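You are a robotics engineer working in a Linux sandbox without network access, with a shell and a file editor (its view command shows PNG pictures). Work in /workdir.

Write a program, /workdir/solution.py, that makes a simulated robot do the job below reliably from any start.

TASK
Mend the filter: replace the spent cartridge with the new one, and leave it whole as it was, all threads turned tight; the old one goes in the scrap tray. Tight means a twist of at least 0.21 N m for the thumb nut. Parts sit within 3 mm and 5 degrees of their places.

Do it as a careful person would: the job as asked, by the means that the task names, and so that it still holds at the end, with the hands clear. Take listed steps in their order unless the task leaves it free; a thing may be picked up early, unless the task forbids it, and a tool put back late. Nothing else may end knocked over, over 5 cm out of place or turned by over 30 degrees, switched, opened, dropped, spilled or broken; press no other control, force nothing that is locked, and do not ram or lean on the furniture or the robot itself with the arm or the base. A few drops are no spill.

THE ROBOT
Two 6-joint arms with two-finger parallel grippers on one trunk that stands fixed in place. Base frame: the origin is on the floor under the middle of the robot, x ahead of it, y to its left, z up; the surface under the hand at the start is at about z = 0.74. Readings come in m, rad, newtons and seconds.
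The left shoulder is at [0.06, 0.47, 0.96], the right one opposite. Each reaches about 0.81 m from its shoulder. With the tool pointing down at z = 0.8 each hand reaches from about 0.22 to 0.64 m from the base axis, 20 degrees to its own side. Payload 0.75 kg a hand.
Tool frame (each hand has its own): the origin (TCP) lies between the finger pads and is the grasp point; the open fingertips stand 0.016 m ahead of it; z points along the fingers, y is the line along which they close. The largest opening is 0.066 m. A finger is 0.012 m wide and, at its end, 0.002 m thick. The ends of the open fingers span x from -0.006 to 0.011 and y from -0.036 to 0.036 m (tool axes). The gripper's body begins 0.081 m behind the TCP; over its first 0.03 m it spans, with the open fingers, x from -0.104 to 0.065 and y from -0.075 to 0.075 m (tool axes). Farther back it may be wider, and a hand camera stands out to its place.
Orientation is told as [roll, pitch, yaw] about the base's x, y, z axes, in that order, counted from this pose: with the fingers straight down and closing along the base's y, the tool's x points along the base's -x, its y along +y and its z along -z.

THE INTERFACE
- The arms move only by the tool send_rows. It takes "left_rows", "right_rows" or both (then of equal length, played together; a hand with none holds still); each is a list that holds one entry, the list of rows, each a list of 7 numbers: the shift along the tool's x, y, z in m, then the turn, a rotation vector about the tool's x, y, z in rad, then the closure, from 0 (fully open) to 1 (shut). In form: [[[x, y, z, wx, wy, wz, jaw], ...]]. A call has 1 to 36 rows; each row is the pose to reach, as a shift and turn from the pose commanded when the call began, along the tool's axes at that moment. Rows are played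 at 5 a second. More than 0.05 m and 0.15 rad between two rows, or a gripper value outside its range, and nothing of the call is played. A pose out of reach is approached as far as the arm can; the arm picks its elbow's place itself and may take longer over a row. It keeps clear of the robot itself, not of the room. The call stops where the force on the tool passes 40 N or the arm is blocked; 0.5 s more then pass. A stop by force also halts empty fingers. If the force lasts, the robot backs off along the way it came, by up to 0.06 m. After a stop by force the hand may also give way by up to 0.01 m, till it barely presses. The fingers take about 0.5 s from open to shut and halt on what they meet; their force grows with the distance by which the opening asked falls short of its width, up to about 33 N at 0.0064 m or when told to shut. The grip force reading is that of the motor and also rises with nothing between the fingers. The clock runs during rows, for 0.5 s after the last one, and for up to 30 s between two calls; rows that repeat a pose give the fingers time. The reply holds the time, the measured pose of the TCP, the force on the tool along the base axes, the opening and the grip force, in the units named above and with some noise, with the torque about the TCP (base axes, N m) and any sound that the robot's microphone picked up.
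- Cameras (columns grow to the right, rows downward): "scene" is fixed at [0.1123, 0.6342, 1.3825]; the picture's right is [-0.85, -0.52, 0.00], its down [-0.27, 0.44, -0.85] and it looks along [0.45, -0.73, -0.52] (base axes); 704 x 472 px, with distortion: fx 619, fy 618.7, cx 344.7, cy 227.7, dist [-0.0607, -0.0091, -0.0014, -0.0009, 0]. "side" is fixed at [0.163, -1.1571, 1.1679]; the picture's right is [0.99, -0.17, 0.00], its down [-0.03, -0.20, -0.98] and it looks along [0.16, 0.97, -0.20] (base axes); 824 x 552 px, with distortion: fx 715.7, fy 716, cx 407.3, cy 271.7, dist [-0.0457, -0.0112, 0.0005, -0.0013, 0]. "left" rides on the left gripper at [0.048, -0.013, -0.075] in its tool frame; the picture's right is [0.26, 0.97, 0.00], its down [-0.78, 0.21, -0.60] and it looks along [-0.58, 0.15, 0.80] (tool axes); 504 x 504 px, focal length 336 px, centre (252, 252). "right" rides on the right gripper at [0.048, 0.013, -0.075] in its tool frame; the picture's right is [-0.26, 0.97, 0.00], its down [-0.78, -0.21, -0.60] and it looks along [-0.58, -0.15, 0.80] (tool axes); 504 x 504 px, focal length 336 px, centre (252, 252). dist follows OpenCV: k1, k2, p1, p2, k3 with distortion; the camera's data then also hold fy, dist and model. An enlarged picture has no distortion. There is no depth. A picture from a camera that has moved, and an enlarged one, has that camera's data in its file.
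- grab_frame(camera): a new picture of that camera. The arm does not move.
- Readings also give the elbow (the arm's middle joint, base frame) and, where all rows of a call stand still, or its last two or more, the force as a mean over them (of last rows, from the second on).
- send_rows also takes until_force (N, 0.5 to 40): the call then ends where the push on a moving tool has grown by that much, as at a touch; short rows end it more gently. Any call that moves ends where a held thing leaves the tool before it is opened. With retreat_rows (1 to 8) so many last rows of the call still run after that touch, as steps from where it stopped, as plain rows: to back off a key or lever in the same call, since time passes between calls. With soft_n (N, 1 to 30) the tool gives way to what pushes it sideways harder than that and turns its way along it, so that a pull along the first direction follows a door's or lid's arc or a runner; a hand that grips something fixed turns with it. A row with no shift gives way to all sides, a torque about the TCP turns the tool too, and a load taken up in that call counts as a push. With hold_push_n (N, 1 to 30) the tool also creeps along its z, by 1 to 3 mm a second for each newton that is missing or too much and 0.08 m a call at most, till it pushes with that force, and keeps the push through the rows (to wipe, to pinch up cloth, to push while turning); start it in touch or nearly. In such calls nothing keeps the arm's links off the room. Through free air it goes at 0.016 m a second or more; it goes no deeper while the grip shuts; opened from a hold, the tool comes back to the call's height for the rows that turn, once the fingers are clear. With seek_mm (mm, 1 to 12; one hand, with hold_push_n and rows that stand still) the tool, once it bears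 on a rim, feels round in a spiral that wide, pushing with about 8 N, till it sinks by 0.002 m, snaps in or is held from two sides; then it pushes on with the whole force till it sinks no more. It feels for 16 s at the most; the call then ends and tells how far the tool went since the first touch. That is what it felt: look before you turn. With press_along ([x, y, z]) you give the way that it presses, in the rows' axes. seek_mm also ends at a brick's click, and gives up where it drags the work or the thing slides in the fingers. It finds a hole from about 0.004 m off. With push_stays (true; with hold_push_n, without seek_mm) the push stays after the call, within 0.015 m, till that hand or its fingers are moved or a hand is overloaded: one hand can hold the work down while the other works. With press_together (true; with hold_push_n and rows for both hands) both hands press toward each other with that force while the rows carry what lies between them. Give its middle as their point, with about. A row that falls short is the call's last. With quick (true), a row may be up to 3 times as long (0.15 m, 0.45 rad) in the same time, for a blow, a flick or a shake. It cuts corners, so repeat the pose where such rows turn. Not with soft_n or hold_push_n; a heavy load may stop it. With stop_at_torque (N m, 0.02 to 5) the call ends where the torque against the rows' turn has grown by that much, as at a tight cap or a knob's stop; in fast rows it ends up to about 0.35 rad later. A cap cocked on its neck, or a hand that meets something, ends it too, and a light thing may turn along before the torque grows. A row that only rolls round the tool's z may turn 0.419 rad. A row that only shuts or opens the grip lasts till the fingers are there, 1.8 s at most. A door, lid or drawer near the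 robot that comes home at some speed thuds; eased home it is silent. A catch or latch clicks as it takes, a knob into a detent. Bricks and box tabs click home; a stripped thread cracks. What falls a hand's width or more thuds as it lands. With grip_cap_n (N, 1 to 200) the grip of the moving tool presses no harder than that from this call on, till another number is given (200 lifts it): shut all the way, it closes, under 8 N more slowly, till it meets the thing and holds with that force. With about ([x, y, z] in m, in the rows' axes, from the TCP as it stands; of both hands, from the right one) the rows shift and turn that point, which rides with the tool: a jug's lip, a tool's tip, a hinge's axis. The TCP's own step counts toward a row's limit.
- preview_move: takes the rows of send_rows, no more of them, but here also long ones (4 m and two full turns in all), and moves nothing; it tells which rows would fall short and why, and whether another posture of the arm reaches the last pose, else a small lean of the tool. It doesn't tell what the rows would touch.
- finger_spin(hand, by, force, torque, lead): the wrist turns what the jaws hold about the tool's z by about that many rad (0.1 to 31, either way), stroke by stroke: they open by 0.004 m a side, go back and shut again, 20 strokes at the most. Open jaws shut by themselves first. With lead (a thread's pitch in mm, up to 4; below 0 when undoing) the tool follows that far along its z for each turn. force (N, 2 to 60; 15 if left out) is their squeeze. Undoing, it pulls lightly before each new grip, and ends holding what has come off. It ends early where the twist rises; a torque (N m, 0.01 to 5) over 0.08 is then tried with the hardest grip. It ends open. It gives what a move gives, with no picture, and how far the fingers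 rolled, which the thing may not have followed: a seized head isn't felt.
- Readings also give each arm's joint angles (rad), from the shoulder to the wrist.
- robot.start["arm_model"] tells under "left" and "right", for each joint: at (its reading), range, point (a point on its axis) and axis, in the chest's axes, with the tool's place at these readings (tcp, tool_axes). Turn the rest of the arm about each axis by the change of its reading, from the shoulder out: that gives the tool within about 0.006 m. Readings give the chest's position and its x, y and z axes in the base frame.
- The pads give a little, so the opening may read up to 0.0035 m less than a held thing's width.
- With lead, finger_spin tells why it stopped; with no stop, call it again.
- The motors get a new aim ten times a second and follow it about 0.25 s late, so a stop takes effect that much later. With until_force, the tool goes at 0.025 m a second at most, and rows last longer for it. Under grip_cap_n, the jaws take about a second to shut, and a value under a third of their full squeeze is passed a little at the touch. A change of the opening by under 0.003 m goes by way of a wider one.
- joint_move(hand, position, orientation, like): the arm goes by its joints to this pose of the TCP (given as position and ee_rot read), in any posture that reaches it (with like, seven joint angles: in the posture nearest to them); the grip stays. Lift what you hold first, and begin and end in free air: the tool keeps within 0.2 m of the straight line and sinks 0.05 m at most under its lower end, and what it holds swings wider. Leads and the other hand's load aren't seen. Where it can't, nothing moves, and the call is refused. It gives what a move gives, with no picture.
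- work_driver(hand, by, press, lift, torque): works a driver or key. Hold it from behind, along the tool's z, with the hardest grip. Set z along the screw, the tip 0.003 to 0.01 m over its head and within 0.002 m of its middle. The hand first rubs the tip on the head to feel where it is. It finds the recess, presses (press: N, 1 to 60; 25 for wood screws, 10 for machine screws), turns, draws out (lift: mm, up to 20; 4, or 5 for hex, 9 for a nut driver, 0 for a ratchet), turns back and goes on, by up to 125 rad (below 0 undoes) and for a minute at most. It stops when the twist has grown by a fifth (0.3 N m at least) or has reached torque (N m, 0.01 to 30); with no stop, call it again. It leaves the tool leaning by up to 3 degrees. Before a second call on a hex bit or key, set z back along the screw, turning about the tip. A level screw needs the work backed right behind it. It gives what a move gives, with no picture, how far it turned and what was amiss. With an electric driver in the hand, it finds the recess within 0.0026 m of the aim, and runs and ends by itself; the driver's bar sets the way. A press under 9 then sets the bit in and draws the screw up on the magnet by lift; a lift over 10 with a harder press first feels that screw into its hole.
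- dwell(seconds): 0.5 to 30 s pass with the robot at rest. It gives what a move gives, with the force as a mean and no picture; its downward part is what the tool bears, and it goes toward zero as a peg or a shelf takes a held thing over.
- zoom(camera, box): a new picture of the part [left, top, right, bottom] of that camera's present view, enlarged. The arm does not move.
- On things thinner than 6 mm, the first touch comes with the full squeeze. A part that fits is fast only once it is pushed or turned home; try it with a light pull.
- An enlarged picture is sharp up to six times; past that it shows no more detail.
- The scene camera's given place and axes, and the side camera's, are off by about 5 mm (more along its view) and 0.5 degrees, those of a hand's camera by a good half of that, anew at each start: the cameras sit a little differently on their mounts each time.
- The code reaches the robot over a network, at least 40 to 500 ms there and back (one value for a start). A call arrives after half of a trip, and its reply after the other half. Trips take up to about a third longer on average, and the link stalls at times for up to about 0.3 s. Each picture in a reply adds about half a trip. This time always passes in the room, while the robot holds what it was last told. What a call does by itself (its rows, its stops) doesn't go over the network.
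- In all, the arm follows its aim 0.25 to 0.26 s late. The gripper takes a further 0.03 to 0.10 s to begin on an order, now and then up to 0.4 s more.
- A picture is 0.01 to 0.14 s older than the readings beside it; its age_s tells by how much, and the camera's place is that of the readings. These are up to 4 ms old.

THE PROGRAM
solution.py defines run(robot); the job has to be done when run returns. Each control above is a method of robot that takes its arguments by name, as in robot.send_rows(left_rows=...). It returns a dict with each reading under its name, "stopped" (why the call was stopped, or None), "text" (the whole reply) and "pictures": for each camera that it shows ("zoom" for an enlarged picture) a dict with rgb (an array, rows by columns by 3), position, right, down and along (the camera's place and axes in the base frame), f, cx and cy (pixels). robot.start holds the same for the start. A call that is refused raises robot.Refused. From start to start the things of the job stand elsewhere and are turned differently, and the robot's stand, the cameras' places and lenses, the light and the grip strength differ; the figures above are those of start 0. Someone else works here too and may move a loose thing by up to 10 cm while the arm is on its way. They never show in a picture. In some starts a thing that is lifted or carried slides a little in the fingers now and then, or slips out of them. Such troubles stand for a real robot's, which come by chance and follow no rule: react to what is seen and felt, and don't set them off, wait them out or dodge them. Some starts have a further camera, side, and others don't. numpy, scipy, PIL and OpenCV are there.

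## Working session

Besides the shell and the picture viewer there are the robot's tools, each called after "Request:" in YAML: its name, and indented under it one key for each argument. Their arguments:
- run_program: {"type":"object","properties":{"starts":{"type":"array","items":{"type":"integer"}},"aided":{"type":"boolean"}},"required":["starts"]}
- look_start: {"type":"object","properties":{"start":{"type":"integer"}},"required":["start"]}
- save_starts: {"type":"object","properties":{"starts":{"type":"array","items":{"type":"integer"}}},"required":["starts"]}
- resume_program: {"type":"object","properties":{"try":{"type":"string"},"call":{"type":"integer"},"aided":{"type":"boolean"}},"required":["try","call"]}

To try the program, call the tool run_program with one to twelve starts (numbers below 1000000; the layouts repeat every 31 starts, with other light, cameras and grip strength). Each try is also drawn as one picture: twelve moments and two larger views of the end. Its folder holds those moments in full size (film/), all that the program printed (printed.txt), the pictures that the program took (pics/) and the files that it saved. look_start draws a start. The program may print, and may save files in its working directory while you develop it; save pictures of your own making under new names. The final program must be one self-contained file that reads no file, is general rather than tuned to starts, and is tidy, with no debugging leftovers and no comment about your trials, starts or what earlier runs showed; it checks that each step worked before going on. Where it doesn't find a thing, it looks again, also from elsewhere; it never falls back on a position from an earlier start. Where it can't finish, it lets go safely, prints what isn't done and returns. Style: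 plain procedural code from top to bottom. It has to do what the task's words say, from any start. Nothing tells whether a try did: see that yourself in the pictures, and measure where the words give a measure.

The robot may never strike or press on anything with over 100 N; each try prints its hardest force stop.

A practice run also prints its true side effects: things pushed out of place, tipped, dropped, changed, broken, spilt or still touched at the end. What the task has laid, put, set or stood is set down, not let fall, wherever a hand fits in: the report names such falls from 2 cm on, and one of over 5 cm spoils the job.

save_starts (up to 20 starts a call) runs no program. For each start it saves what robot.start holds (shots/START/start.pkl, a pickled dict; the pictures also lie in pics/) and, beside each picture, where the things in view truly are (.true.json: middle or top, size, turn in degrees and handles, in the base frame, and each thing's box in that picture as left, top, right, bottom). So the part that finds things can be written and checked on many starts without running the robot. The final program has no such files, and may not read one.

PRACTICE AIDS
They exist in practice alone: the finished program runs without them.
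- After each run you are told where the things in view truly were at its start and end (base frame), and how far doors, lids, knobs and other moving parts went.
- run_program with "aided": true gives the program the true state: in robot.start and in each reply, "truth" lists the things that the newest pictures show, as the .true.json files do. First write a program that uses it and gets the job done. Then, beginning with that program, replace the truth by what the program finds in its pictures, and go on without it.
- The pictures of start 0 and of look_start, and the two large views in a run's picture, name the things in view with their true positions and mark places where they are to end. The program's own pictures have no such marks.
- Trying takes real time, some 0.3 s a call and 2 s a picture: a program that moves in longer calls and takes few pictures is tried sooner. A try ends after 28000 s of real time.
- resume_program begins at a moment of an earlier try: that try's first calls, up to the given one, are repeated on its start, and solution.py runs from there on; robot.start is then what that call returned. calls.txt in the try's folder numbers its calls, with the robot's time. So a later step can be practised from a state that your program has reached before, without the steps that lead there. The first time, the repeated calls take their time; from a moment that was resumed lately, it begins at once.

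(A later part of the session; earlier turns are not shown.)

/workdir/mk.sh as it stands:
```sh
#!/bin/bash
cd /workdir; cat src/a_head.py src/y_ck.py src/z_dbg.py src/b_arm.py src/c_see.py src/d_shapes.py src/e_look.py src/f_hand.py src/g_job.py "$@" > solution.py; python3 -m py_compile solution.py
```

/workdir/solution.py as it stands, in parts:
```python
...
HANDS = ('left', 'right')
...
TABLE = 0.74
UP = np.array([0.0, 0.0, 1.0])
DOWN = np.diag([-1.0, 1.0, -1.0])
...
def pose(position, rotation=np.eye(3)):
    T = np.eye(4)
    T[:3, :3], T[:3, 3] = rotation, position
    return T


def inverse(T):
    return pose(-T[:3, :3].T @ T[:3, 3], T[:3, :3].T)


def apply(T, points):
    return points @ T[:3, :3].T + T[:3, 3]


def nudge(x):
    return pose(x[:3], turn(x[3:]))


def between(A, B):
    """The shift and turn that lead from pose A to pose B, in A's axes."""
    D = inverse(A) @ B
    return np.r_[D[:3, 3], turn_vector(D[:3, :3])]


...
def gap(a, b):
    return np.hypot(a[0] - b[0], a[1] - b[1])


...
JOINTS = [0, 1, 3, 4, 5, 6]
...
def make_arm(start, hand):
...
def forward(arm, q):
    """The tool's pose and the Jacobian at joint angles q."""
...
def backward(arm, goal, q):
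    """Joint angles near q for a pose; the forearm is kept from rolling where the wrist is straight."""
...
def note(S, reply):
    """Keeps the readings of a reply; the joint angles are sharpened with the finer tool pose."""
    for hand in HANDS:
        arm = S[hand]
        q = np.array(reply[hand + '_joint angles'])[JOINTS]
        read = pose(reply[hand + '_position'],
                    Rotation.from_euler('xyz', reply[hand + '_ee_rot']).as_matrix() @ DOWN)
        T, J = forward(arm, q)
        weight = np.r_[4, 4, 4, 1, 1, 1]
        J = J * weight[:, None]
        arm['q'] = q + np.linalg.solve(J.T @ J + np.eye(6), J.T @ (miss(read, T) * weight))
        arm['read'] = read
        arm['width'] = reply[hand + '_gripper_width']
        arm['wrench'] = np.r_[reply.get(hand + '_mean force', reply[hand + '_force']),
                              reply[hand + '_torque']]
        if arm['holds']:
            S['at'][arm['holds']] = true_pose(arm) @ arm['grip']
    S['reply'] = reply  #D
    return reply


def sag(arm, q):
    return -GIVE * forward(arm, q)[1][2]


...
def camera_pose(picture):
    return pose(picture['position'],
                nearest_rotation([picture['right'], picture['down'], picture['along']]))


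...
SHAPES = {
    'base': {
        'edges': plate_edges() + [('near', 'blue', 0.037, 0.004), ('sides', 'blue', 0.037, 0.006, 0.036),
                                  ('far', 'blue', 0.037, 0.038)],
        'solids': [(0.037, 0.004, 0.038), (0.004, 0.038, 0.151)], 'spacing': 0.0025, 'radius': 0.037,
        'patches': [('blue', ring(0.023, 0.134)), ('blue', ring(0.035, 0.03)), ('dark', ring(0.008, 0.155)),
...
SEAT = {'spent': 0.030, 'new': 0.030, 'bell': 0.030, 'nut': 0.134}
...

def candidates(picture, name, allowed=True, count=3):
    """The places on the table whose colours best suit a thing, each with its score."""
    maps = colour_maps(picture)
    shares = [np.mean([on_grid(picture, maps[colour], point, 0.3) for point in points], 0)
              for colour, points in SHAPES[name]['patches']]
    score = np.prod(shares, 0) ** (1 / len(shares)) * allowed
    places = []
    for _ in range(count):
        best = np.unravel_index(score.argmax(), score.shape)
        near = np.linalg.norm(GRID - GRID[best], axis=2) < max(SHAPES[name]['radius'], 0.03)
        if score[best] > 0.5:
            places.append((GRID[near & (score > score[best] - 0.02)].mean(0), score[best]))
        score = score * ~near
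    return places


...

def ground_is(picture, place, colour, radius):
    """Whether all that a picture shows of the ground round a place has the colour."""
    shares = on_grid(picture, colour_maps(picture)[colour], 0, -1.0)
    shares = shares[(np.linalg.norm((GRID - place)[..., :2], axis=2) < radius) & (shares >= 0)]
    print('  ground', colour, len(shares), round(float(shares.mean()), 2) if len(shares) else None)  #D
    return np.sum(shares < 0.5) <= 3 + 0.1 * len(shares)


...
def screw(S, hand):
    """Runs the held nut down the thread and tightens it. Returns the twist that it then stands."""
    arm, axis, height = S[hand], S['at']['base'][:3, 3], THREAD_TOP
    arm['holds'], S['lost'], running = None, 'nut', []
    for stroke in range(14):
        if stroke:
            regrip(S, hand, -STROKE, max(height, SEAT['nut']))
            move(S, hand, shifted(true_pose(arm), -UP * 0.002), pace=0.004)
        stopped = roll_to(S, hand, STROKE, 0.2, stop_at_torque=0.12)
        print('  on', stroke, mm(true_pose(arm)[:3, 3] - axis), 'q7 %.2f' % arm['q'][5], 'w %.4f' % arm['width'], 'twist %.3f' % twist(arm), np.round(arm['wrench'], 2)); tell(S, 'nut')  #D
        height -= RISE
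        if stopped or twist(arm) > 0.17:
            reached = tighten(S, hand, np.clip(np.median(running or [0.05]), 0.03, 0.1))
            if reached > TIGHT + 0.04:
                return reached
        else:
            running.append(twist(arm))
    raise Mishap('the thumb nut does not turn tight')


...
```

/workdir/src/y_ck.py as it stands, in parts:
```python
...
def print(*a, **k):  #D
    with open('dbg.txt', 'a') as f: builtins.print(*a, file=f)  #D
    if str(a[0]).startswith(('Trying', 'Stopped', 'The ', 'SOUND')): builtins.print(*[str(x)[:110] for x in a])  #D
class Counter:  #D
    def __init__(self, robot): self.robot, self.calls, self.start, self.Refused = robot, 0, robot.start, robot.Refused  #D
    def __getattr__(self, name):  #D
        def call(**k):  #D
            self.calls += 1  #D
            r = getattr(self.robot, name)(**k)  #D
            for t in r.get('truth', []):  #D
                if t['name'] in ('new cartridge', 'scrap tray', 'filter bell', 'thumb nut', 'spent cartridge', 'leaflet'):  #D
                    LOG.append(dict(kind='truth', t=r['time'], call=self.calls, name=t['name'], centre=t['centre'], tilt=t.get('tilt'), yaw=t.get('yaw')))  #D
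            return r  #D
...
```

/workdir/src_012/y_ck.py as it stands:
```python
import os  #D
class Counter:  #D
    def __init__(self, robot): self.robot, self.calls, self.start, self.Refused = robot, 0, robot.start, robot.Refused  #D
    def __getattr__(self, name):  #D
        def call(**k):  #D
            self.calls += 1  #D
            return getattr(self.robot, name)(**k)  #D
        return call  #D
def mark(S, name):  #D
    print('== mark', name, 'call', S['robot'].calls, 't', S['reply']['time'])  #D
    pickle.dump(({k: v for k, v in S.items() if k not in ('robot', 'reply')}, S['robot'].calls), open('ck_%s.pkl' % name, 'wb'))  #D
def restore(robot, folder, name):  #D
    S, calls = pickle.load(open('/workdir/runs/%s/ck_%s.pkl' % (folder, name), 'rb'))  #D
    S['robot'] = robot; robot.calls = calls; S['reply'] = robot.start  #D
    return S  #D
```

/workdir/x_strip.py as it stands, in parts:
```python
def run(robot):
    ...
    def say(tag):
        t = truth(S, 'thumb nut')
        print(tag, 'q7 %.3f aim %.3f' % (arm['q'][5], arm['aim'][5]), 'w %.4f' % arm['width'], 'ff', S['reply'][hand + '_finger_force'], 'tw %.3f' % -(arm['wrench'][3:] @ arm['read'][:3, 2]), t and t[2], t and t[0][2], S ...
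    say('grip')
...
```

Request:
run_program:
  starts: [0,1,4,18,2,7,10,19,23,3,16,13]
  aided: true

```text
start 0: the program crashed; ended at 2 s after 2 calls; force stops 0; side effects: none; picture: runs/014_start0/film.png
truly, at the start (base frame, m): new cartridge middle [0.347, 0.113, 0.787], turned -116.0 degrees; filter bell middle [0.433, 0.02, 0.822], turned -90.0 degrees; thumb nut middle [0.433, 0.02, 0.884], turned -90.0 degrees; spent cartridge middle [0.433, 0.02, 0.817], turned -90.0 degrees; scrap top [0.423, -0.195, 0.744], turned -90.0 degrees; scrap tray middle [0.423, -0.195, 0.754], turned -90.0 degrees; plunger knob middle [0.353, 0.375, 0.752], turned -90.0 degrees
truly, at the end (base frame, m): new cartridge middle [0.347, 0.113, 0.787], turned -116.0 degrees; filter bell middle [0.433, 0.02, 0.822], turned -90.0 degrees; thumb nut middle [0.433, 0.02, 0.884], turned -90.0 degrees; spent cartridge middle [0.433, 0.02, 0.817], turned -90.0 degrees; scrap top [0.423, -0.195, 0.744], turned -90.0 degrees; plunger knob middle [0.353, 0.375, 0.752], turned -90.0 degrees; locking collar middle [0.448, 0.375, 0.751], turned -90.0 degrees; plunger knob middle [0.353, 0.47, 0.752], turned -90.0 degrees; scrap tray middle [0.423, -0.195, 0.754], turned -90.0 degrees; locking collar middle [0.448, 0.47, 0.751], turned -90.0 degrees; spout middle [0.552, 0.387, 0.787], turned -90.0 degrees; spout middle [0.552, 0.443, 0.787], turned -90.0 degrees; spout holder middle [0.578, 0.415, 0.752], turned -90.0 degrees
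Traceback (most recent call last):
  File "solution.py", line 1339, in run
    try: run_(robot)  #D
         ~~~~^^^^^^^
  File "solution.py", line 1328, in run
    prepare_arms(S)
    ~~~~~~~~~~~~^^^
  File "solution.py", line 1177, in prepare_arms
    calibrate_mount(S, hand)
    ~~~~~~~~~~~~~~~^^^^^^^^^
  File "solution.py", line 686, in calibrate_mount
    picture = prepare(S['robot'].grab_frame(camera=hand)['pictures'][hand])
                      ~~~~~~~~~~~~~~~~~~~~~^^^^^^^^^^^^^
  File "solution.py", line 97, in call
    LOG.append(dict(kind='truth', t=r['time'], call=self.calls, name=t['name'], centre=t['centre'], tilt=t.get('tilt'), yaw=t.get('yaw')))  #D
                                    ~^^^^^^^^
KeyError: 'time'

start 1: the program crashed; ended at 2 s after 2 calls; force stops 0; side effects: none; picture: runs/014_start1/film.png
truly, at the start (base frame, m): new cartridge middle [0.356, 0.128, 0.787], turned -97.0 degrees; filter bell middle [0.433, -0.03, 0.822], turned -90.0 degrees; thumb nut middle [0.433, -0.03, 0.884], turned -90.0 degrees; spent cartridge middle [0.433, -0.03, 0.817], turned -90.0 degrees; scrap top [0.423, -0.245, 0.744], turned -90.0 degrees; scrap tray middle [0.423, -0.245, 0.754], turned -90.0 degrees; plunger knob middle [0.353, 0.325, 0.752], turned -90.0 degrees; locking collar middle [0.448, 0.325, 0.751], turned -90.0 degrees; spout middle [0.552, 0.337, 0.787], turned -90.0 degrees; plunger knob middle [0.353, 0.42, 0.752], turned -90.0 degrees; locking collar middle [0.448, 0.42, 0.751], turned -90.0 degrees; spout middle [0.552, 0.393, 0.787], turned -90.0 degrees
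truly, at the end (base frame, m): new cartridge middle [0.356, 0.128, 0.787], turned -97.0 degrees; filter bell middle [0.433, -0.03, 0.822], turned -90.0 degrees; thumb nut middle [0.433, -0.03, 0.884], turned -90.0 degrees; spent cartridge middle [0.433, -0.03, 0.817], turned -90.0 degrees; scrap top [0.423, -0.245, 0.744], turned -90.0 degrees; plunger knob middle [0.353, 0.325, 0.752], turned -90.0 degrees; plunger knob middle [0.353, 0.42, 0.752], turned -90.0 degrees; locking collar middle [0.448, 0.325, 0.751], turned -90.0 degrees; locking collar middle [0.448, 0.42, 0.751], turned -90.0 degrees; scrap tray middle [0.423, -0.245, 0.754], turned -90.0 degrees; spout middle [0.552, 0.337, 0.787], turned -90.0 degrees; spout middle [0.552, 0.393, 0.787], turned -90.0 degrees; spout holder middle [0.578, 0.365, 0.752], turned -90.0 degrees
Traceback (most recent call last):
  File "solution.py", line 1339, in run
    try: run_(robot)  #D
         ~~~~^^^^^^^
  File "solution.py", line 1328, in run
    prepare_arms(S)
    ~~~~~~~~~~~~^^^
  File "solution.py", line 1177, in prepare_arms
    calibrate_mount(S, hand)
    ~~~~~~~~~~~~~~~^^^^^^^^^
  File "solution.py", line 686, in calibrate_mount
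    picture = prepare(S['robot'].grab_frame(camera=hand)['pictures'][hand])
                      ~~~~~~~~~~~~~~~~~~~~~^^^^^^^^^^^^^
  File "solution.py", line 97, in call
    LOG.append(dict(kind='truth', t=r['time'], call=self.calls, name=t['name'], centre=t['centre'], tilt=t.get('tilt'), yaw=t.get('yaw')))  #D
                                    ~^^^^^^^^
KeyError: 'time'

start 4: the program crashed; ended at 1 s after 2 calls; force stops 0; side effects: none; picture: runs/014_start4/film.png
truly, at the start (base frame, m): new cartridge middle [0.478, 0.342, 0.787], turned 87.0 degrees; filter bell middle [0.483, 0.07, 0.822], turned -90.0 degrees; thumb nut middle [0.483, 0.07, 0.884], turned -90.0 degrees; spent cartridge middle [0.483, 0.07, 0.817], turned -90.0 degrees; scrap top [0.473, -0.145, 0.744], turned -90.0 degrees; scrap tray middle [0.473, -0.145, 0.754], turned -90.0 degrees; plunger knob middle [0.403, 0.425, 0.752], turned -90.0 degrees; locking collar middle [0.498, 0.425, 0.751], turned -90.0 degrees; plunger knob middle [0.403, 0.52, 0.752], turned -90.0 degrees; spout middle [0.602, 0.437, 0.787], turned -90.0 degrees
truly, at the end (base frame, m): new cartridge middle [0.478, 0.342, 0.787], turned 87.0 degrees; filter bell middle [0.483, 0.07, 0.822], turned -90.0 degrees; thumb nut middle [0.483, 0.07, 0.884], turned -90.0 degrees; spent cartridge middle [0.483, 0.07, 0.817], turned -90.0 degrees; scrap top [0.473, -0.145, 0.744], turned -90.0 degrees; plunger knob middle [0.403, 0.425, 0.752], turned -90.0 degrees; scrap tray middle [0.473, -0.145, 0.754], turned -90.0 degrees; locking collar middle [0.498, 0.425, 0.751], turned -90.0 degrees; plunger knob middle [0.403, 0.52, 0.752], turned -90.0 degrees; locking collar middle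 [0.498, 0.52, 0.751], turned -90.0 degrees; spout middle [0.602, 0.437, 0.787], turned -90.0 degrees; spout middle [0.602, 0.493, 0.787], turned -90.0 degrees; spout holder middle [0.628, 0.465, 0.752], turned -90.0 degrees
Traceback (most recent call last):
  File "solution.py", line 1339, in run
    try: run_(robot)  #D
         ~~~~^^^^^^^
  File "solution.py", line 1328, in run
    prepare_arms(S)
    ~~~~~~~~~~~~^^^
  File "solution.py", line 1177, in prepare_arms
    calibrate_mount(S, hand)
    ~~~~~~~~~~~~~~~^^^^^^^^^
  File "solution.py", line 686, in calibrate_mount
    picture = prepare(S['robot'].grab_frame(camera=hand)['pictures'][hand])
                      ~~~~~~~~~~~~~~~~~~~~~^^^^^^^^^^^^^
  File "solution.py", line 97, in call
    LOG.append(dict(kind='truth', t=r['time'], call=self.calls, name=t['name'], centre=t['centre'], tilt=t.get('tilt'), yaw=t.get('yaw')))  #D
                                    ~^^^^^^^^
KeyError: 'time'

start 18: the program crashed; ended at 2 s after 2 calls; force stops 0; side effects: none; picture: runs/014_start18/film.png
truly, at the start (base frame, m): new cartridge middle [0.281, 0.051, 0.787], turned 34.0 degrees; filter bell middle [0.383, -0.08, 0.822], turned -90.0 degrees; thumb nut middle [0.383, -0.08, 0.884], turned -90.0 degrees; spent cartridge middle [0.383, -0.08, 0.817], turned -90.0 degrees; scrap top [0.373, -0.295, 0.744], turned -90.0 degrees; scrap tray middle [0.373, -0.295, 0.754], turned -90.0 degrees; plunger knob middle [0.303, 0.275, 0.752], turned -90.0 degrees; locking collar middle [0.398, 0.275, 0.751], turned -90.0 degrees; spout middle [0.502, 0.287, 0.787], turned -90.0 degrees
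truly, at the end (base frame, m): new cartridge middle [0.281, 0.051, 0.787], turned 34.0 degrees; filter bell middle [0.383, -0.08, 0.822], turned -90.0 degrees; thumb nut middle [0.383, -0.08, 0.884], turned -90.0 degrees; spent cartridge middle [0.383, -0.08, 0.817], turned -90.0 degrees; scrap top [0.373, -0.295, 0.744], turned -90.0 degrees; plunger knob middle [0.303, 0.37, 0.752], turned -90.0 degrees; plunger knob middle [0.303, 0.275, 0.752], turned -90.0 degrees; locking collar middle [0.398, 0.37, 0.751], turned -90.0 degrees; locking collar middle [0.398, 0.275, 0.751], turned -90.0 degrees; spout middle [0.502, 0.343, 0.787], turned -90.0 degrees; spout middle [0.502, 0.287, 0.787], turned -90.0 degrees; spout holder middle [0.528, 0.315, 0.752], turned -90.0 degrees; scrap tray middle [0.373, -0.295, 0.754], turned -90.0 degrees
Traceback (most recent call last):
  File "solution.py", line 1339, in run
    try: run_(robot)  #D
         ~~~~^^^^^^^
  File "solution.py", line 1328, in run
    prepare_arms(S)
    ~~~~~~~~~~~~^^^
  File "solution.py", line 1177, in prepare_arms
    calibrate_mount(S, hand)
    ~~~~~~~~~~~~~~~^^^^^^^^^
  File "solution.py", line 686, in calibrate_mount
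    picture = prepare(S['robot'].grab_frame(camera=hand)['pictures'][hand])
                      ~~~~~~~~~~~~~~~~~~~~~^^^^^^^^^^^^^
  File "solution.py", line 97, in call
    LOG.append(dict(kind='truth', t=r['time'], call=self.calls, name=t['name'], centre=t['centre'], tilt=t.get('tilt'), yaw=t.get('yaw')))  #D
                                    ~^^^^^^^^
KeyError: 'time'

start 2: the program crashed; ended at 2 s after 2 calls; force stops 0; side effects: none; picture: runs/014_start2/film.png
truly, at the start (base frame, m): new cartridge middle [0.303, 0.061, 0.787], turned -25.0 degrees; filter bell middle [0.433, 0.07, 0.822], turned -90.0 degrees; thumb nut middle [0.433, 0.07, 0.884], turned -90.0 degrees; spent cartridge middle [0.433, 0.07, 0.817], turned -90.0 degrees; scrap top [0.423, -0.145, 0.744], turned -90.0 degrees; scrap tray middle [0.423, -0.145, 0.754], turned -90.0 degrees
truly, at the end (base frame, m): new cartridge middle [0.303, 0.061, 0.787], turned -25.0 degrees; filter bell middle [0.433, 0.07, 0.822], turned -90.0 degrees; thumb nut middle [0.433, 0.07, 0.884], turned -90.0 degrees; spent cartridge middle [0.433, 0.07, 0.817], turned -90.0 degrees; scrap top [0.423, -0.145, 0.744], turned -90.0 degrees; plunger knob middle [0.353, 0.425, 0.752], turned -90.0 degrees; locking collar middle [0.448, 0.425, 0.751], turned -90.0 degrees; scrap tray middle [0.423, -0.145, 0.754], turned -90.0 degrees; plunger knob middle [0.353, 0.52, 0.752], turned -90.0 degrees; spout middle [0.552, 0.437, 0.787], turned -90.0 degrees; locking collar middle [0.448, 0.52, 0.751], turned -90.0 degrees; spout middle [0.552, 0.493, 0.787], turned -90.0 degrees; spout holder middle [0.578, 0.465, 0.752], turned -90.0 degrees
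Traceback (most recent call last):
  File "solution.py", line 1339, in run
    try: run_(robot)  #D
         ~~~~^^^^^^^
  File "solution.py", line 1328, in run
    prepare_arms(S)
    ~~~~~~~~~~~~^^^
  File "solution.py", line 1177, in prepare_arms
    calibrate_mount(S, hand)
    ~~~~~~~~~~~~~~~^^^^^^^^^
  File "solution.py", line 686, in calibrate_mount
    picture = prepare(S['robot'].grab_frame(camera=hand)['pictures'][hand])
                      ~~~~~~~~~~~~~~~~~~~~~^^^^^^^^^^^^^
  File "solution.py", line 97, in call
    LOG.append(dict(kind='truth', t=r['time'], call=self.calls, name=t['name'], centre=t['centre'], tilt=t.get('tilt'), yaw=t.get('yaw')))  #D
                                    ~^^^^^^^^
KeyError: 'time'

start 7: the program crashed; ended at 2 s after 2 calls; force stops 0; side effects: none; picture: runs/014_start7/film.png
truly, at the start (base frame, m): new cartridge middle [0.486, 0.23, 0.787], turned -64.0 degrees; filter bell middle [0.483, 0.07, 0.822], turned -90.0 degrees; thumb nut middle [0.483, 0.07, 0.884], turned -90.0 degrees; spent cartridge middle [0.483, 0.07, 0.817], turned -90.0 degrees; scrap top [0.473, -0.145, 0.744], turned -90.0 degrees; scrap tray middle [0.473, -0.145, 0.754], turned -90.0 degrees
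truly, at the end (base frame, m): new cartridge middle [0.486, 0.23, 0.787], turned -64.0 degrees; filter bell middle [0.483, 0.07, 0.822], turned -90.0 degrees; thumb nut middle [0.483, 0.07, 0.884], turned -90.0 degrees; spent cartridge middle [0.483, 0.07, 0.817], turned -90.0 degrees; scrap top [0.473, -0.145, 0.744], turned -90.0 degrees; plunger knob middle [0.403, 0.425, 0.752], turned -90.0 degrees; locking collar middle [0.498, 0.425, 0.751], turned -90.0 degrees; plunger knob middle [0.403, 0.52, 0.752], turned -90.0 degrees; scrap tray middle [0.473, -0.145, 0.754], turned -90.0 degrees; locking collar middle [0.498, 0.52, 0.751], turned -90.0 degrees; spout middle [0.602, 0.437, 0.787], turned -90.0 degrees; spout middle [0.602, 0.493, 0.787], turned -90.0 degrees; spout holder middle [0.628, 0.465, 0.752], turned -90.0 degrees
Traceback (most recent call last):
  File "solution.py", line 1339, in run
    try: run_(robot)  #D
         ~~~~^^^^^^^
  File "solution.py", line 1328, in run
    prepare_arms(S)
    ~~~~~~~~~~~~^^^
  File "solution.py", line 1177, in prepare_arms
    calibrate_mount(S, hand)
    ~~~~~~~~~~~~~~~^^^^^^^^^
  File "solution.py", line 686, in calibrate_mount
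    picture = prepare(S['robot'].grab_frame(camera=hand)['pictures'][hand])
                      ~~~~~~~~~~~~~~~~~~~~~^^^^^^^^^^^^^
  File "solution.py", line 97, in call
    LOG.append(dict(kind='truth', t=r['time'], call=self.calls, name=t['name'], centre=t['centre'], tilt=t.get('tilt'), yaw=t.get('yaw')))  #D
                                    ~^^^^^^^^
KeyError: 'time'

start 10: the program crashed; ended at 1 s after 2 calls; force stops 0; side effects: none; picture: runs/014_start10/film.png
truly, at the start (base frame, m): new cartridge middle [0.365, 0.227, 0.787], turned 73.0 degrees; filter bell middle [0.433, 0.12, 0.822], turned -90.0 degrees; thumb nut middle [0.433, 0.12, 0.884], turned -90.0 degrees; spent cartridge middle [0.433, 0.12, 0.817], turned -90.0 degrees; scrap top [0.423, -0.095, 0.744], turned -90.0 degrees; scrap tray middle [0.423, -0.095, 0.754], turned -90.0 degrees; plunger knob middle [0.353, 0.475, 0.752], turned -90.0 degrees; locking collar middle [0.448, 0.475, 0.751], turned -90.0 degrees; leaflet middle [0.644, 0.055, 0.873], turned -90.0 degrees; spout middle [0.552, 0.487, 0.787], turned -90.0 degrees
truly, at the end (base frame, m): new cartridge middle [0.365, 0.227, 0.787], turned 73.0 degrees; filter bell middle [0.433, 0.12, 0.822], turned -90.0 degrees; thumb nut middle [0.433, 0.12, 0.884], turned -90.0 degrees; spent cartridge middle [0.433, 0.12, 0.817], turned -90.0 degrees; scrap top [0.423, -0.095, 0.744], turned -90.0 degrees; plunger knob middle [0.353, 0.475, 0.752], turned -90.0 degrees; scrap tray middle [0.423, -0.095, 0.754], turned -90.0 degrees; locking collar middle [0.448, 0.475, 0.751], turned -90.0 degrees; plunger knob middle [0.353, 0.57, 0.752], turned -90.0 degrees; spout middle [0.552, 0.487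, 0.787], turned -90.0 degrees; locking collar middle [0.448, 0.57, 0.751], turned -90.0 degrees; spout middle [0.552, 0.543, 0.787], turned -90.0 degrees; spout holder middle [0.578, 0.515, 0.752], turned -90.0 degrees; leaflet middle [0.644, 0.055, 0.873], turned -90.0 degrees
Traceback (most recent call last):
  File "solution.py", line 1339, in run
    try: run_(robot)  #D
         ~~~~^^^^^^^
  File "solution.py", line 1328, in run
    prepare_arms(S)
    ~~~~~~~~~~~~^^^
  File "solution.py", line 1177, in prepare_arms
    calibrate_mount(S, hand)
    ~~~~~~~~~~~~~~~^^^^^^^^^
  File "solution.py", line 686, in calibrate_mount
    picture = prepare(S['robot'].grab_frame(camera=hand)['pictures'][hand])
                      ~~~~~~~~~~~~~~~~~~~~~^^^^^^^^^^^^^
  File "solution.py", line 97, in call
    LOG.append(dict(kind='truth', t=r['time'], call=self.calls, name=t['name'], centre=t['centre'], tilt=t.get('tilt'), yaw=t.get('yaw')))  #D
                                    ~^^^^^^^^
KeyError: 'time'

start 19: the program crashed; ended at 2 s after 2 calls; force stops 0; side effects: none; picture: runs/014_start19/film.png
truly, at the start (base frame, m): new cartridge middle [0.332, 0.075, 0.787], turned 86.0 degrees; filter bell middle [0.383, -0.08, 0.822], turned -90.0 degrees; thumb nut middle [0.383, -0.08, 0.884], turned -90.0 degrees; spent cartridge middle [0.383, -0.08, 0.817], turned -90.0 degrees; scrap top [0.373, -0.295, 0.744], turned -90.0 degrees; scrap tray middle [0.373, -0.295, 0.754], turned -90.0 degrees; leaflet middle [0.617, -0.075, 0.873], turned -91.0 degrees; plunger knob middle [0.303, 0.275, 0.752], turned -90.0 degrees; locking collar middle [0.398, 0.275, 0.751], turned -90.0 degrees; spout middle [0.502, 0.287, 0.787], turned -90.0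 degrees; shipping label middle [0.481, -0.642, 0.815], turned -90.0 degrees; plunger knob middle [0.303, 0.37, 0.752], turned -90.0 degrees
truly, at the end (base frame, m): new cartridge middle [0.332, 0.075, 0.787], turned 86.0 degrees; filter bell middle [0.383, -0.08, 0.822], turned -90.0 degrees; thumb nut middle [0.383, -0.08, 0.884], turned -90.0 degrees; spent cartridge middle [0.383, -0.08, 0.817], turned -90.0 degrees; scrap top [0.373, -0.295, 0.744], turned -90.0 degrees; plunger knob middle [0.303, 0.37, 0.752], turned -90.0 degrees; plunger knob middle [0.303, 0.275, 0.752], turned -90.0 degrees; locking collar middle [0.398, 0.37, 0.751], turned -90.0 degrees; locking collar middle [0.398, 0.275, 0.751], turned -90.0 degrees; spout middle [0.502, 0.343, 0.787], turned -90.0 degrees; scrap tray middle [0.373, -0.295, 0.754], turned -90.0 degrees; spout middle [0.502, 0.287, 0.787], turned -90.0 degrees; spout holder middle [0.528, 0.315, 0.752], turned -90.0 degrees; leaflet middle [0.617, -0.075, 0.873], turned -91.0 degrees; shipping label middle [0.481, -0.642, 0.815], turned -90.0 degrees
Traceback (most recent call last):
  File "solution.py", line 1339, in run
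    try: run_(robot)  #D
         ~~~~^^^^^^^
  File "solution.py", line 1328, in run
    prepare_arms(S)
    ~~~~~~~~~~~~^^^
  File "solution.py", line 1177, in prepare_arms
    calibrate_mount(S, hand)
    ~~~~~~~~~~~~~~~^^^^^^^^^
  File "solution.py", line 686, in calibrate_mount
    picture = prepare(S['robot'].grab_frame(camera=hand)['pictures'][hand])
                      ~~~~~~~~~~~~~~~~~~~~~^^^^^^^^^^^^^
  File "solution.py", line 97, in call
    LOG.append(dict(kind='truth', t=r['time'], call=self.calls, name=t['name'], centre=t['centre'], tilt=t.get('tilt'), yaw=t.get('yaw')))  #D
                                    ~^^^^^^^^
KeyError: 'time'

start 23: the program crashed; ended at 2 s after 2 calls; force stops 0; side effects: none; picture: runs/014_start23/film.png
truly, at the start (base frame, m): new cartridge middle [0.454, 0.131, 0.787], turned -180.0 degrees; filter bell middle [0.433, -0.03, 0.822], turned -90.0 degrees; thumb nut middle [0.433, -0.03, 0.884], turned -90.0 degrees; spent cartridge middle [0.433, -0.03, 0.817], turned -90.0 degrees; scrap top [0.423, -0.245, 0.744], turned -90.0 degrees; scrap tray middle [0.423, -0.245, 0.754], turned -90.0 degrees; plunger knob middle [0.353, 0.325, 0.752], turned -90.0 degrees
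truly, at the end (base frame, m): new cartridge middle [0.454, 0.131, 0.787], turned -180.0 degrees; filter bell middle [0.433, -0.03, 0.822], turned -90.0 degrees; thumb nut middle [0.433, -0.03, 0.884], turned -90.0 degrees; spent cartridge middle [0.433, -0.03, 0.817], turned -90.0 degrees; scrap top [0.423, -0.245, 0.744], turned -90.0 degrees; plunger knob middle [0.353, 0.325, 0.752], turned -90.0 degrees; plunger knob middle [0.353, 0.42, 0.752], turned -90.0 degrees; locking collar middle [0.448, 0.325, 0.751], turned -90.0 degrees; locking collar middle [0.448, 0.42, 0.751], turned -90.0 degrees; scrap tray middle [0.423, -0.245, 0.754], turned -90.0 degrees; spout middle [0.552, 0.337, 0.787], turned -90.0 degrees; spout middle [0.552, 0.393, 0.787], turned -90.0 degrees; spout holder middle [0.578, 0.365, 0.752], turned -90.0 degrees
Traceback (most recent call last):
  File "solution.py", line 1339, in run
    try: run_(robot)  #D
         ~~~~^^^^^^^
  File "solution.py", line 1328, in run
    prepare_arms(S)
    ~~~~~~~~~~~~^^^
  File "solution.py", line 1177, in prepare_arms
    calibrate_mount(S, hand)
    ~~~~~~~~~~~~~~~^^^^^^^^^
  File "solution.py", line 686, in calibrate_mount
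    picture = prepare(S['robot'].grab_frame(camera=hand)['pictures'][hand])
                      ~~~~~~~~~~~~~~~~~~~~~^^^^^^^^^^^^^
  File "solution.py", line 97, in call
    LOG.append(dict(kind='truth', t=r['time'], call=self.calls, name=t['name'], centre=t['centre'], tilt=t.get('tilt'), yaw=t.get('yaw')))  #D
                                    ~^^^^^^^^
KeyError: 'time'

start 3: the program crashed; ended at 2 s after 2 calls; force stops 0; side effects: none; picture: runs/014_start3/film.png
truly, at the start (base frame, m): new cartridge middle [0.508, 0.156, 0.787], turned -46.0 degrees; filter bell middle [0.433, 0.02, 0.822], turned -90.0 degrees; thumb nut middle [0.433, 0.02, 0.884], turned -90.0 degrees; spent cartridge middle [0.433, 0.02, 0.817], turned -90.0 degrees; scrap top [0.423, -0.195, 0.744], turned -90.0 degrees; scrap tray middle [0.423, -0.195, 0.754], turned -90.0 degrees; plunger knob middle [0.353, 0.375, 0.752], turned -90.0 degrees
truly, at the end (base frame, m): new cartridge middle [0.508, 0.156, 0.787], turned -46.0 degrees; filter bell middle [0.433, 0.02, 0.822], turned -90.0 degrees; thumb nut middle [0.433, 0.02, 0.884], turned -90.0 degrees; spent cartridge middle [0.433, 0.02, 0.817], turned -90.0 degrees; scrap top [0.423, -0.195, 0.744], turned -90.0 degrees; plunger knob middle [0.353, 0.375, 0.752], turned -90.0 degrees; locking collar middle [0.448, 0.375, 0.751], turned -90.0 degrees; plunger knob middle [0.353, 0.47, 0.752], turned -90.0 degrees; scrap tray middle [0.423, -0.195, 0.754], turned -90.0 degrees; locking collar middle [0.448, 0.47, 0.751], turned -90.0 degrees; spout middle [0.552, 0.387, 0.787], turned -90.0 degrees; spout middle [0.552, 0.443, 0.787], turned -90.0 degrees; spout holder middle [0.578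, 0.415, 0.752], turned -90.0 degrees
Traceback (most recent call last):
  File "solution.py", line 1339, in run
    try: run_(robot)  #D
         ~~~~^^^^^^^
  File "solution.py", line 1328, in run
    prepare_arms(S)
    ~~~~~~~~~~~~^^^
  File "solution.py", line 1177, in prepare_arms
    calibrate_mount(S, hand)
    ~~~~~~~~~~~~~~~^^^^^^^^^
  File "solution.py", line 686, in calibrate_mount
    picture = prepare(S['robot'].grab_frame(camera=hand)['pictures'][hand])
                      ~~~~~~~~~~~~~~~~~~~~~^^^^^^^^^^^^^
  File "solution.py", line 97, in call
    LOG.append(dict(kind='truth', t=r['time'], call=self.calls, name=t['name'], centre=t['centre'], tilt=t.get('tilt'), yaw=t.get('yaw')))  #D
                                    ~^^^^^^^^
KeyError: 'time'

start 16: the program crashed; ended at 2 s after 2 calls; force stops 0; side effects: none; picture: runs/014_start16/film.png
truly, at the start (base frame, m): new cartridge middle [0.472, 0.258, 0.787], turned 108.0 degrees; filter bell middle [0.483, 0.07, 0.822], turned -90.0 degrees; thumb nut middle [0.483, 0.07, 0.884], turned -90.0 degrees; spent cartridge middle [0.483, 0.07, 0.817], turned -90.0 degrees; scrap top [0.473, -0.145, 0.744], turned -90.0 degrees; scrap tray middle [0.473, -0.145, 0.754], turned -90.0 degrees; plunger knob middle [0.403, 0.425, 0.752], turned -90.0 degrees
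truly, at the end (base frame, m): new cartridge middle [0.472, 0.258, 0.787], turned 108.0 degrees; filter bell middle [0.483, 0.07, 0.822], turned -90.0 degrees; thumb nut middle [0.483, 0.07, 0.884], turned -90.0 degrees; spent cartridge middle [0.483, 0.07, 0.817], turned -90.0 degrees; scrap top [0.473, -0.145, 0.744], turned -90.0 degrees; plunger knob middle [0.403, 0.425, 0.752], turned -90.0 degrees; locking collar middle [0.498, 0.425, 0.751], turned -90.0 degrees; plunger knob middle [0.403, 0.52, 0.752], turned -90.0 degrees; scrap tray middle [0.473, -0.145, 0.754], turned -90.0 degrees; locking collar middle [0.498, 0.52, 0.751], turned -90.0 degrees; spout middle [0.602, 0.437, 0.787], turned -90.0 degrees; spout middle [0.602, 0.493, 0.787], turned -90.0 degrees; spout holder middle [0.628, 0.465, 0.752], turned -90.0 degrees
Traceback (most recent call last):
  File "solution.py", line 1339, in run
    try: run_(robot)  #D
         ~~~~^^^^^^^
  File "solution.py", line 1328, in run
    prepare_arms(S)
    ~~~~~~~~~~~~^^^
  File "solution.py", line 1177, in prepare_arms
    calibrate_mount(S, hand)
    ~~~~~~~~~~~~~~~^^^^^^^^^
  File "solution.py", line 686, in calibrate_mount
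    picture = prepare(S['robot'].grab_frame(camera=hand)['pictures'][hand])
                      ~~~~~~~~~~~~~~~~~~~~~^^^^^^^^^^^^^
  File "solution.py", line 97, in call
    LOG.append(dict(kind='truth', t=r['time'], call=self.calls, name=t['name'], centre=t['centre'], tilt=t.get('tilt'), yaw=t.get('yaw')))  #D
                                    ~^^^^^^^^
KeyError: 'time'

start 13: the program crashed; ended at 2 s after 2 calls; force stops 0; side effects: none; picture: runs/014_start13/film.png
truly, at the start (base frame, m): new cartridge middle [0.367, 0.301, 0.787], turned 40.0 degrees; filter bell middle [0.433, 0.12, 0.822], turned -90.0 degrees; thumb nut middle [0.433, 0.12, 0.884], turned -90.0 degrees; spent cartridge middle [0.433, 0.12, 0.817], turned -90.0 degrees; scrap top [0.423, -0.095, 0.744], turned -90.0 degrees; scrap tray middle [0.423, -0.095, 0.754], turned -90.0 degrees
truly, at the end (base frame, m): new cartridge middle [0.367, 0.301, 0.787], turned 40.0 degrees; filter bell middle [0.433, 0.12, 0.822], turned -90.0 degrees; thumb nut middle [0.433, 0.12, 0.884], turned -90.0 degrees; spent cartridge middle [0.433, 0.12, 0.817], turned -90.0 degrees; scrap top [0.423, -0.095, 0.744], turned -90.0 degrees; plunger knob middle [0.353, 0.475, 0.752], turned -90.0 degrees; locking collar middle [0.448, 0.475, 0.751], turned -90.0 degrees; plunger knob middle [0.353, 0.57, 0.752], turned -90.0 degrees; scrap tray middle [0.423, -0.095, 0.754], turned -90.0 degrees; spout middle [0.552, 0.487, 0.787], turned -90.0 degrees; locking collar middle [0.448, 0.57, 0.751], turned -90.0 degrees; spout middle [0.552, 0.543, 0.787], turned -90.0 degrees; spout holder middle [0.578, 0.515, 0.752], turned -90.0 degrees
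Traceback (most recent call last):
  File "solution.py", line 1339, in run
    try: run_(robot)  #D
         ~~~~^^^^^^^
  File "solution.py", line 1328, in run
    prepare_arms(S)
    ~~~~~~~~~~~~^^^
  File "solution.py", line 1177, in prepare_arms
    calibrate_mount(S, hand)
    ~~~~~~~~~~~~~~~^^^^^^^^^
  File "solution.py", line 686, in calibrate_mount
    picture = prepare(S['robot'].grab_frame(camera=hand)['pictures'][hand])
                      ~~~~~~~~~~~~~~~~~~~~~^^^^^^^^^^^^^
  File "solution.py", line 97, in call
    LOG.append(dict(kind='truth', t=r['time'], call=self.calls, name=t['name'], centre=t['centre'], tilt=t.get('tilt'), yaw=t.get('yaw')))  #D
                                    ~^^^^^^^^
KeyError: 'time'
```

```bash
cd /workdir && sed -i "s/t=r\['time'\], call=self.calls/t=self.t, call=self.calls/; s/^            for t in r.get('truth', \[\]):  #D/            self.t = r.get('time', self.t)  #D\n&/; s/self.robot, self.calls, self.start, self.Refused = robot, 0, robot.start, robot.Refused/self.robot, self.calls, self.start, self.Refused, self.t = robot, 0, robot.start, robot.Refused, 0/" src/y_ck.py && ./mk.sh && cat > mock.py <<'EOF'
"""Control-flow smoke test: kinematic robot, vision stubbed."""
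import sys, pickle, json, glob, os, numpy as np
start_no = sys.argv[1]; faults = sys.argv[2:]
os.makedirs('/tmp/mock', exist_ok=True); os.chdir('/tmp/mock'); os.system('rm -f /tmp/mock/*')
G = {}; exec(open('/workdir/solution.py').read(), G); globals().update({k: v for k, v in G.items() if not k.startswith('__') and k != 'print'})
st = pickle.load(open(f'/workdir/shots/{start_no}/start.pkl', 'rb'))
th = {t['name']: t for f in glob.glob(f'/workdir/shots/{start_no}/pics/*.true.json') for t in json.load(open(f))['things']}
W = {k: np.r_[th[n]['centre'][:2], TABLE] for k, n in (('base', 'filter bell'), ('new', 'new cartridge'), ('tray', 'scrap tray'))}
for k in ('spent', 'bell', 'nut'): W[k] = W['base'] + UP * SEAT[k]
class Refused(Exception): pass
class Robot:
    Refused = Refused
    def __init__(s):
        s.start = st; s.t = 0; s.arm = {h: make_arm(st, h) for h in HANDS}; s.q = {h: s.arm[h]['at'].copy() for h in HANDS}
        s.cmd = {h: s.arm[h]['tool'] for h in HANDS}; s.w = {h: 0.066 for h in HANDS}; s.held = {h: None for h in HANDS}; s.turns = 0.0; s.tw = 0
        s.cam = {h: inverse(s.arm[h]['tool']) @ camera_pose(st['pictures'][h]) for h in HANDS}; s.n = 0; s.aim = dict(s.q)
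    def tool(s, h): return forward(s.arm[h], s.q[h])[0]
    def reply(s, stopped=None):
        r = {'time': round(s.t, 1), 'stopped': stopped, 'text': '', 'pictures': {}}
        for h in HANDS:
            T = s.tool(h)
            r.update({h + '_joint angles': np.insert(s.q[h], 2, 0).tolist(), h + '_position': T[:3, 3].tolist(), h + '_ee_rot': Rotation.from_matrix(T[:3, :3] @ DOWN).as_euler('xyz').tolist(),
                      h + '_gripper_width': s.w[h], h + '_force': [0, 0, 0], h + '_torque': [0, 0, s.tw], h + '_finger_force': 0})
        return r
    def go(s, h, T):
        s.aim[h] = backward(s.arm[h], T, s.aim[h]); old = s.q[h]; s.q[h] = s.aim[h] + sag(s.arm[h], s.aim[h]); s.cmd[h] = T
        assert abs(s.q[h][5]) < 3.05, 'q7 limit'
        if s.held[h]:
            k, g = s.held[h]
            if k == 'nut' and gap(W[k], W['base']) < 0.005 and W[k][2] < TABLE + 0.1425:
                s.turns += (s.q[h][5] - old[5]) * s.arm[h]['spin']; s.tw = 0.05 + max(0, s.turns) * 0.6
                if s.turns > -37.3: W[k] = W['base'] + UP * (0.134 - s.turns * 0.0002); s.held[h] = k, apply(inverse(s.tool(h)), W[k]); return
                s.turns = -37.3
            W[k] = apply(s.tool(h), g)
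            if k == 'nut' and gap(W[k], W['base']) < 0.005: W[k][2] = max(W[k][2], TABLE + 0.1415)
            if gap(W[k], W['base']) < 0.005: W[k][2] = max(W[k][2], TABLE + SEAT[k])
    def joint_move(s, hand, position, orientation, like):
        s.aim[hand] = np.array(like)[JOINTS]; s.go(hand, pose(position, Rotation.from_euler('xyz', orientation).as_matrix() @ DOWN)); s.t += 2; return s.reply()
    def send_rows(s, left_rows=None, right_rows=None, **o):
        json.dumps([left_rows, right_rows, o])
        h = 'left' if left_rows else 'right'; rows = np.array((left_rows or right_rows)[0]); assert 1 <= len(rows) <= 36 and rows.shape[1] == 7
        c0, last = s.cmd[h], np.eye(4); s.t += 0.7
        for row in rows:
            d = between(last, nudge(row[:6])); last = nudge(row[:6]); s.t += 0.2
            assert np.linalg.norm(d[:3]) <= 0.05 and np.linalg.norm(d[3:]) <= (0.419 if np.abs(d[:5]).max() < 1e-6 else 0.15), d
            s.go(h, c0 @ last)
            if row[6] == 1 and not s.held[h]:
                near = [k for k in ('nut', 'bell', 'spent', 'new') if np.linalg.norm(W[k] + UP * (SHAPES[k]['pad'] + 0.007) - s.tool(h)[:3, 3]) < 0.014]
                s.w[h] = 2 * SHAPES[near[0]]['radius'] - 0.002 if near else 0.0
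                if near: s.held[h] = near[0], apply(inverse(s.tool(h)), W[near[0]])
            elif row[6] < 1: s.held[h] = None; s.w[h] = 0.066 * (1 - row[6]); s.tw = 0
            if s.held[h] and 'slip:' + s.held[h][0] in faults and W[s.held[h][0]][2] > TABLE + 0.16:
                k = s.held[h][0]; faults.remove('slip:' + k); s.held[h] = None; s.w[h] = 0
                W[k] = W['base'] + UP * (SEAT[k] if k != 'nut' else 0.1415) if gap(W[k], W['base']) < 0.02 else np.r_[W[k][:2] + 0.02, TABLE]
                return s.reply('the held thing left the tool')
            if s.tw > 0.17 and 'stop_at_torque' in o: return s.reply('torque')
        return s.reply()
    def grab_frame(s, camera):
        p = dict(st['pictures'][camera]); p['rgb'] = np.full_like(p['rgb'], (150, 200, 160))
        if camera in HANDS:
            T = s.tool(camera) @ s.cam[camera]; p.update(position=T[:3, 3], right=T[:3, 0], down=T[:3, 1], along=T[:3, 2])
        return {'pictures': {camera: p}}
def fit(picture, prior, shape, spread, covers=(), tries=3):
    for k in ('nut', 'bell', 'spent', 'new'):
        if shape is SHAPES[k]:
            return (pose(W[k], prior[:3, :3]), 0.7, 300) if np.linalg.norm(W[k] - prior[:3, 3]) < 0.025 else (prior, 0.1, 300)
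    return (pose(W['base']) if 'patches' in shape else prior), 0.7, 300
G['fit'] = fit
G['candidates'] = lambda picture, name, allowed=True, count=3: [(W[name], 0.9)] * int(W[name][2] < TABLE + 0.02)
gi = G['ground_is']; G['ground_is'] = lambda *a: gi(*a) or True
G['show'] = lambda *a: None
r = Robot(); G['run'](r)
print('end t', round(r.t), {k: np.round((v - W['base']) * 1000).tolist() for k, v in W.items()})
EOF
export OPENBLAS_NUM_THREADS=1; time python3 mock.py 0; python3 mock.py 18 slip:bell slip:new slip:nut slip:spent; cat /tmp/mock/dbg.txt | grep -E "spot|mark"
```

```text
The thumb nut was tightened with 0.35 N m.
end t 429 {'base': [0.0, 0.0, 0.0], 'new': [-0.0, 0.0, 30.0], 'tray': [-10.0, -215.0, 0.0], 'spent': [-10.0, -215.0, 2.0], 'bell': [-0.0, 0.0, 30.0], 'nut': [0.0, 0.0, 134.0]}
Trying again: the held thing left the tool
Trying again: the held thing left the tool
Trying again: the held thing left the tool
Trying again: the held thing left the tool
The thumb nut was tightened with 0.34 N m.
end t 586 {'base': [0.0, 0.0, 0.0], 'new': [-0.0, -0.0, 30.0], 'tray': [-10.0, -215.0, 0.0], 'spent': [-10.0, -215.0, 2.0], 'bell': [-0.0, -0.0, 30.0], 'nut': [0.0, 0.0, 134.0]}
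== mark step0 call 26 t 28.3
spot [-153.0, -85.0, 0.0] margins [22.4, 69.2, 632.4, 15.0, 71.9, 33.3]
== mark step1 call 117 t 210.9
spot [127.0, -70.0, 0.0] margins [363.8, 272.2, 23.5, 15.0, 184.7, 59.5, 195.5]
spot [127.0, -70.0, 0.0] margins [363.8, 272.2, 23.5, 15.0, 184.7, 59.5, 195.5]
== mark step2 call 161 t 271.9
== mark step3 call 205 t 334.3
== mark step4 call 248 t 399.8
== mark step5 call 273 t 437.4
== mark nut_on call 287 t 458.4
== mark step6 call 336 t 574.2
real	0m3.413s
user	0m3.216s
sys	0m0.164s
```

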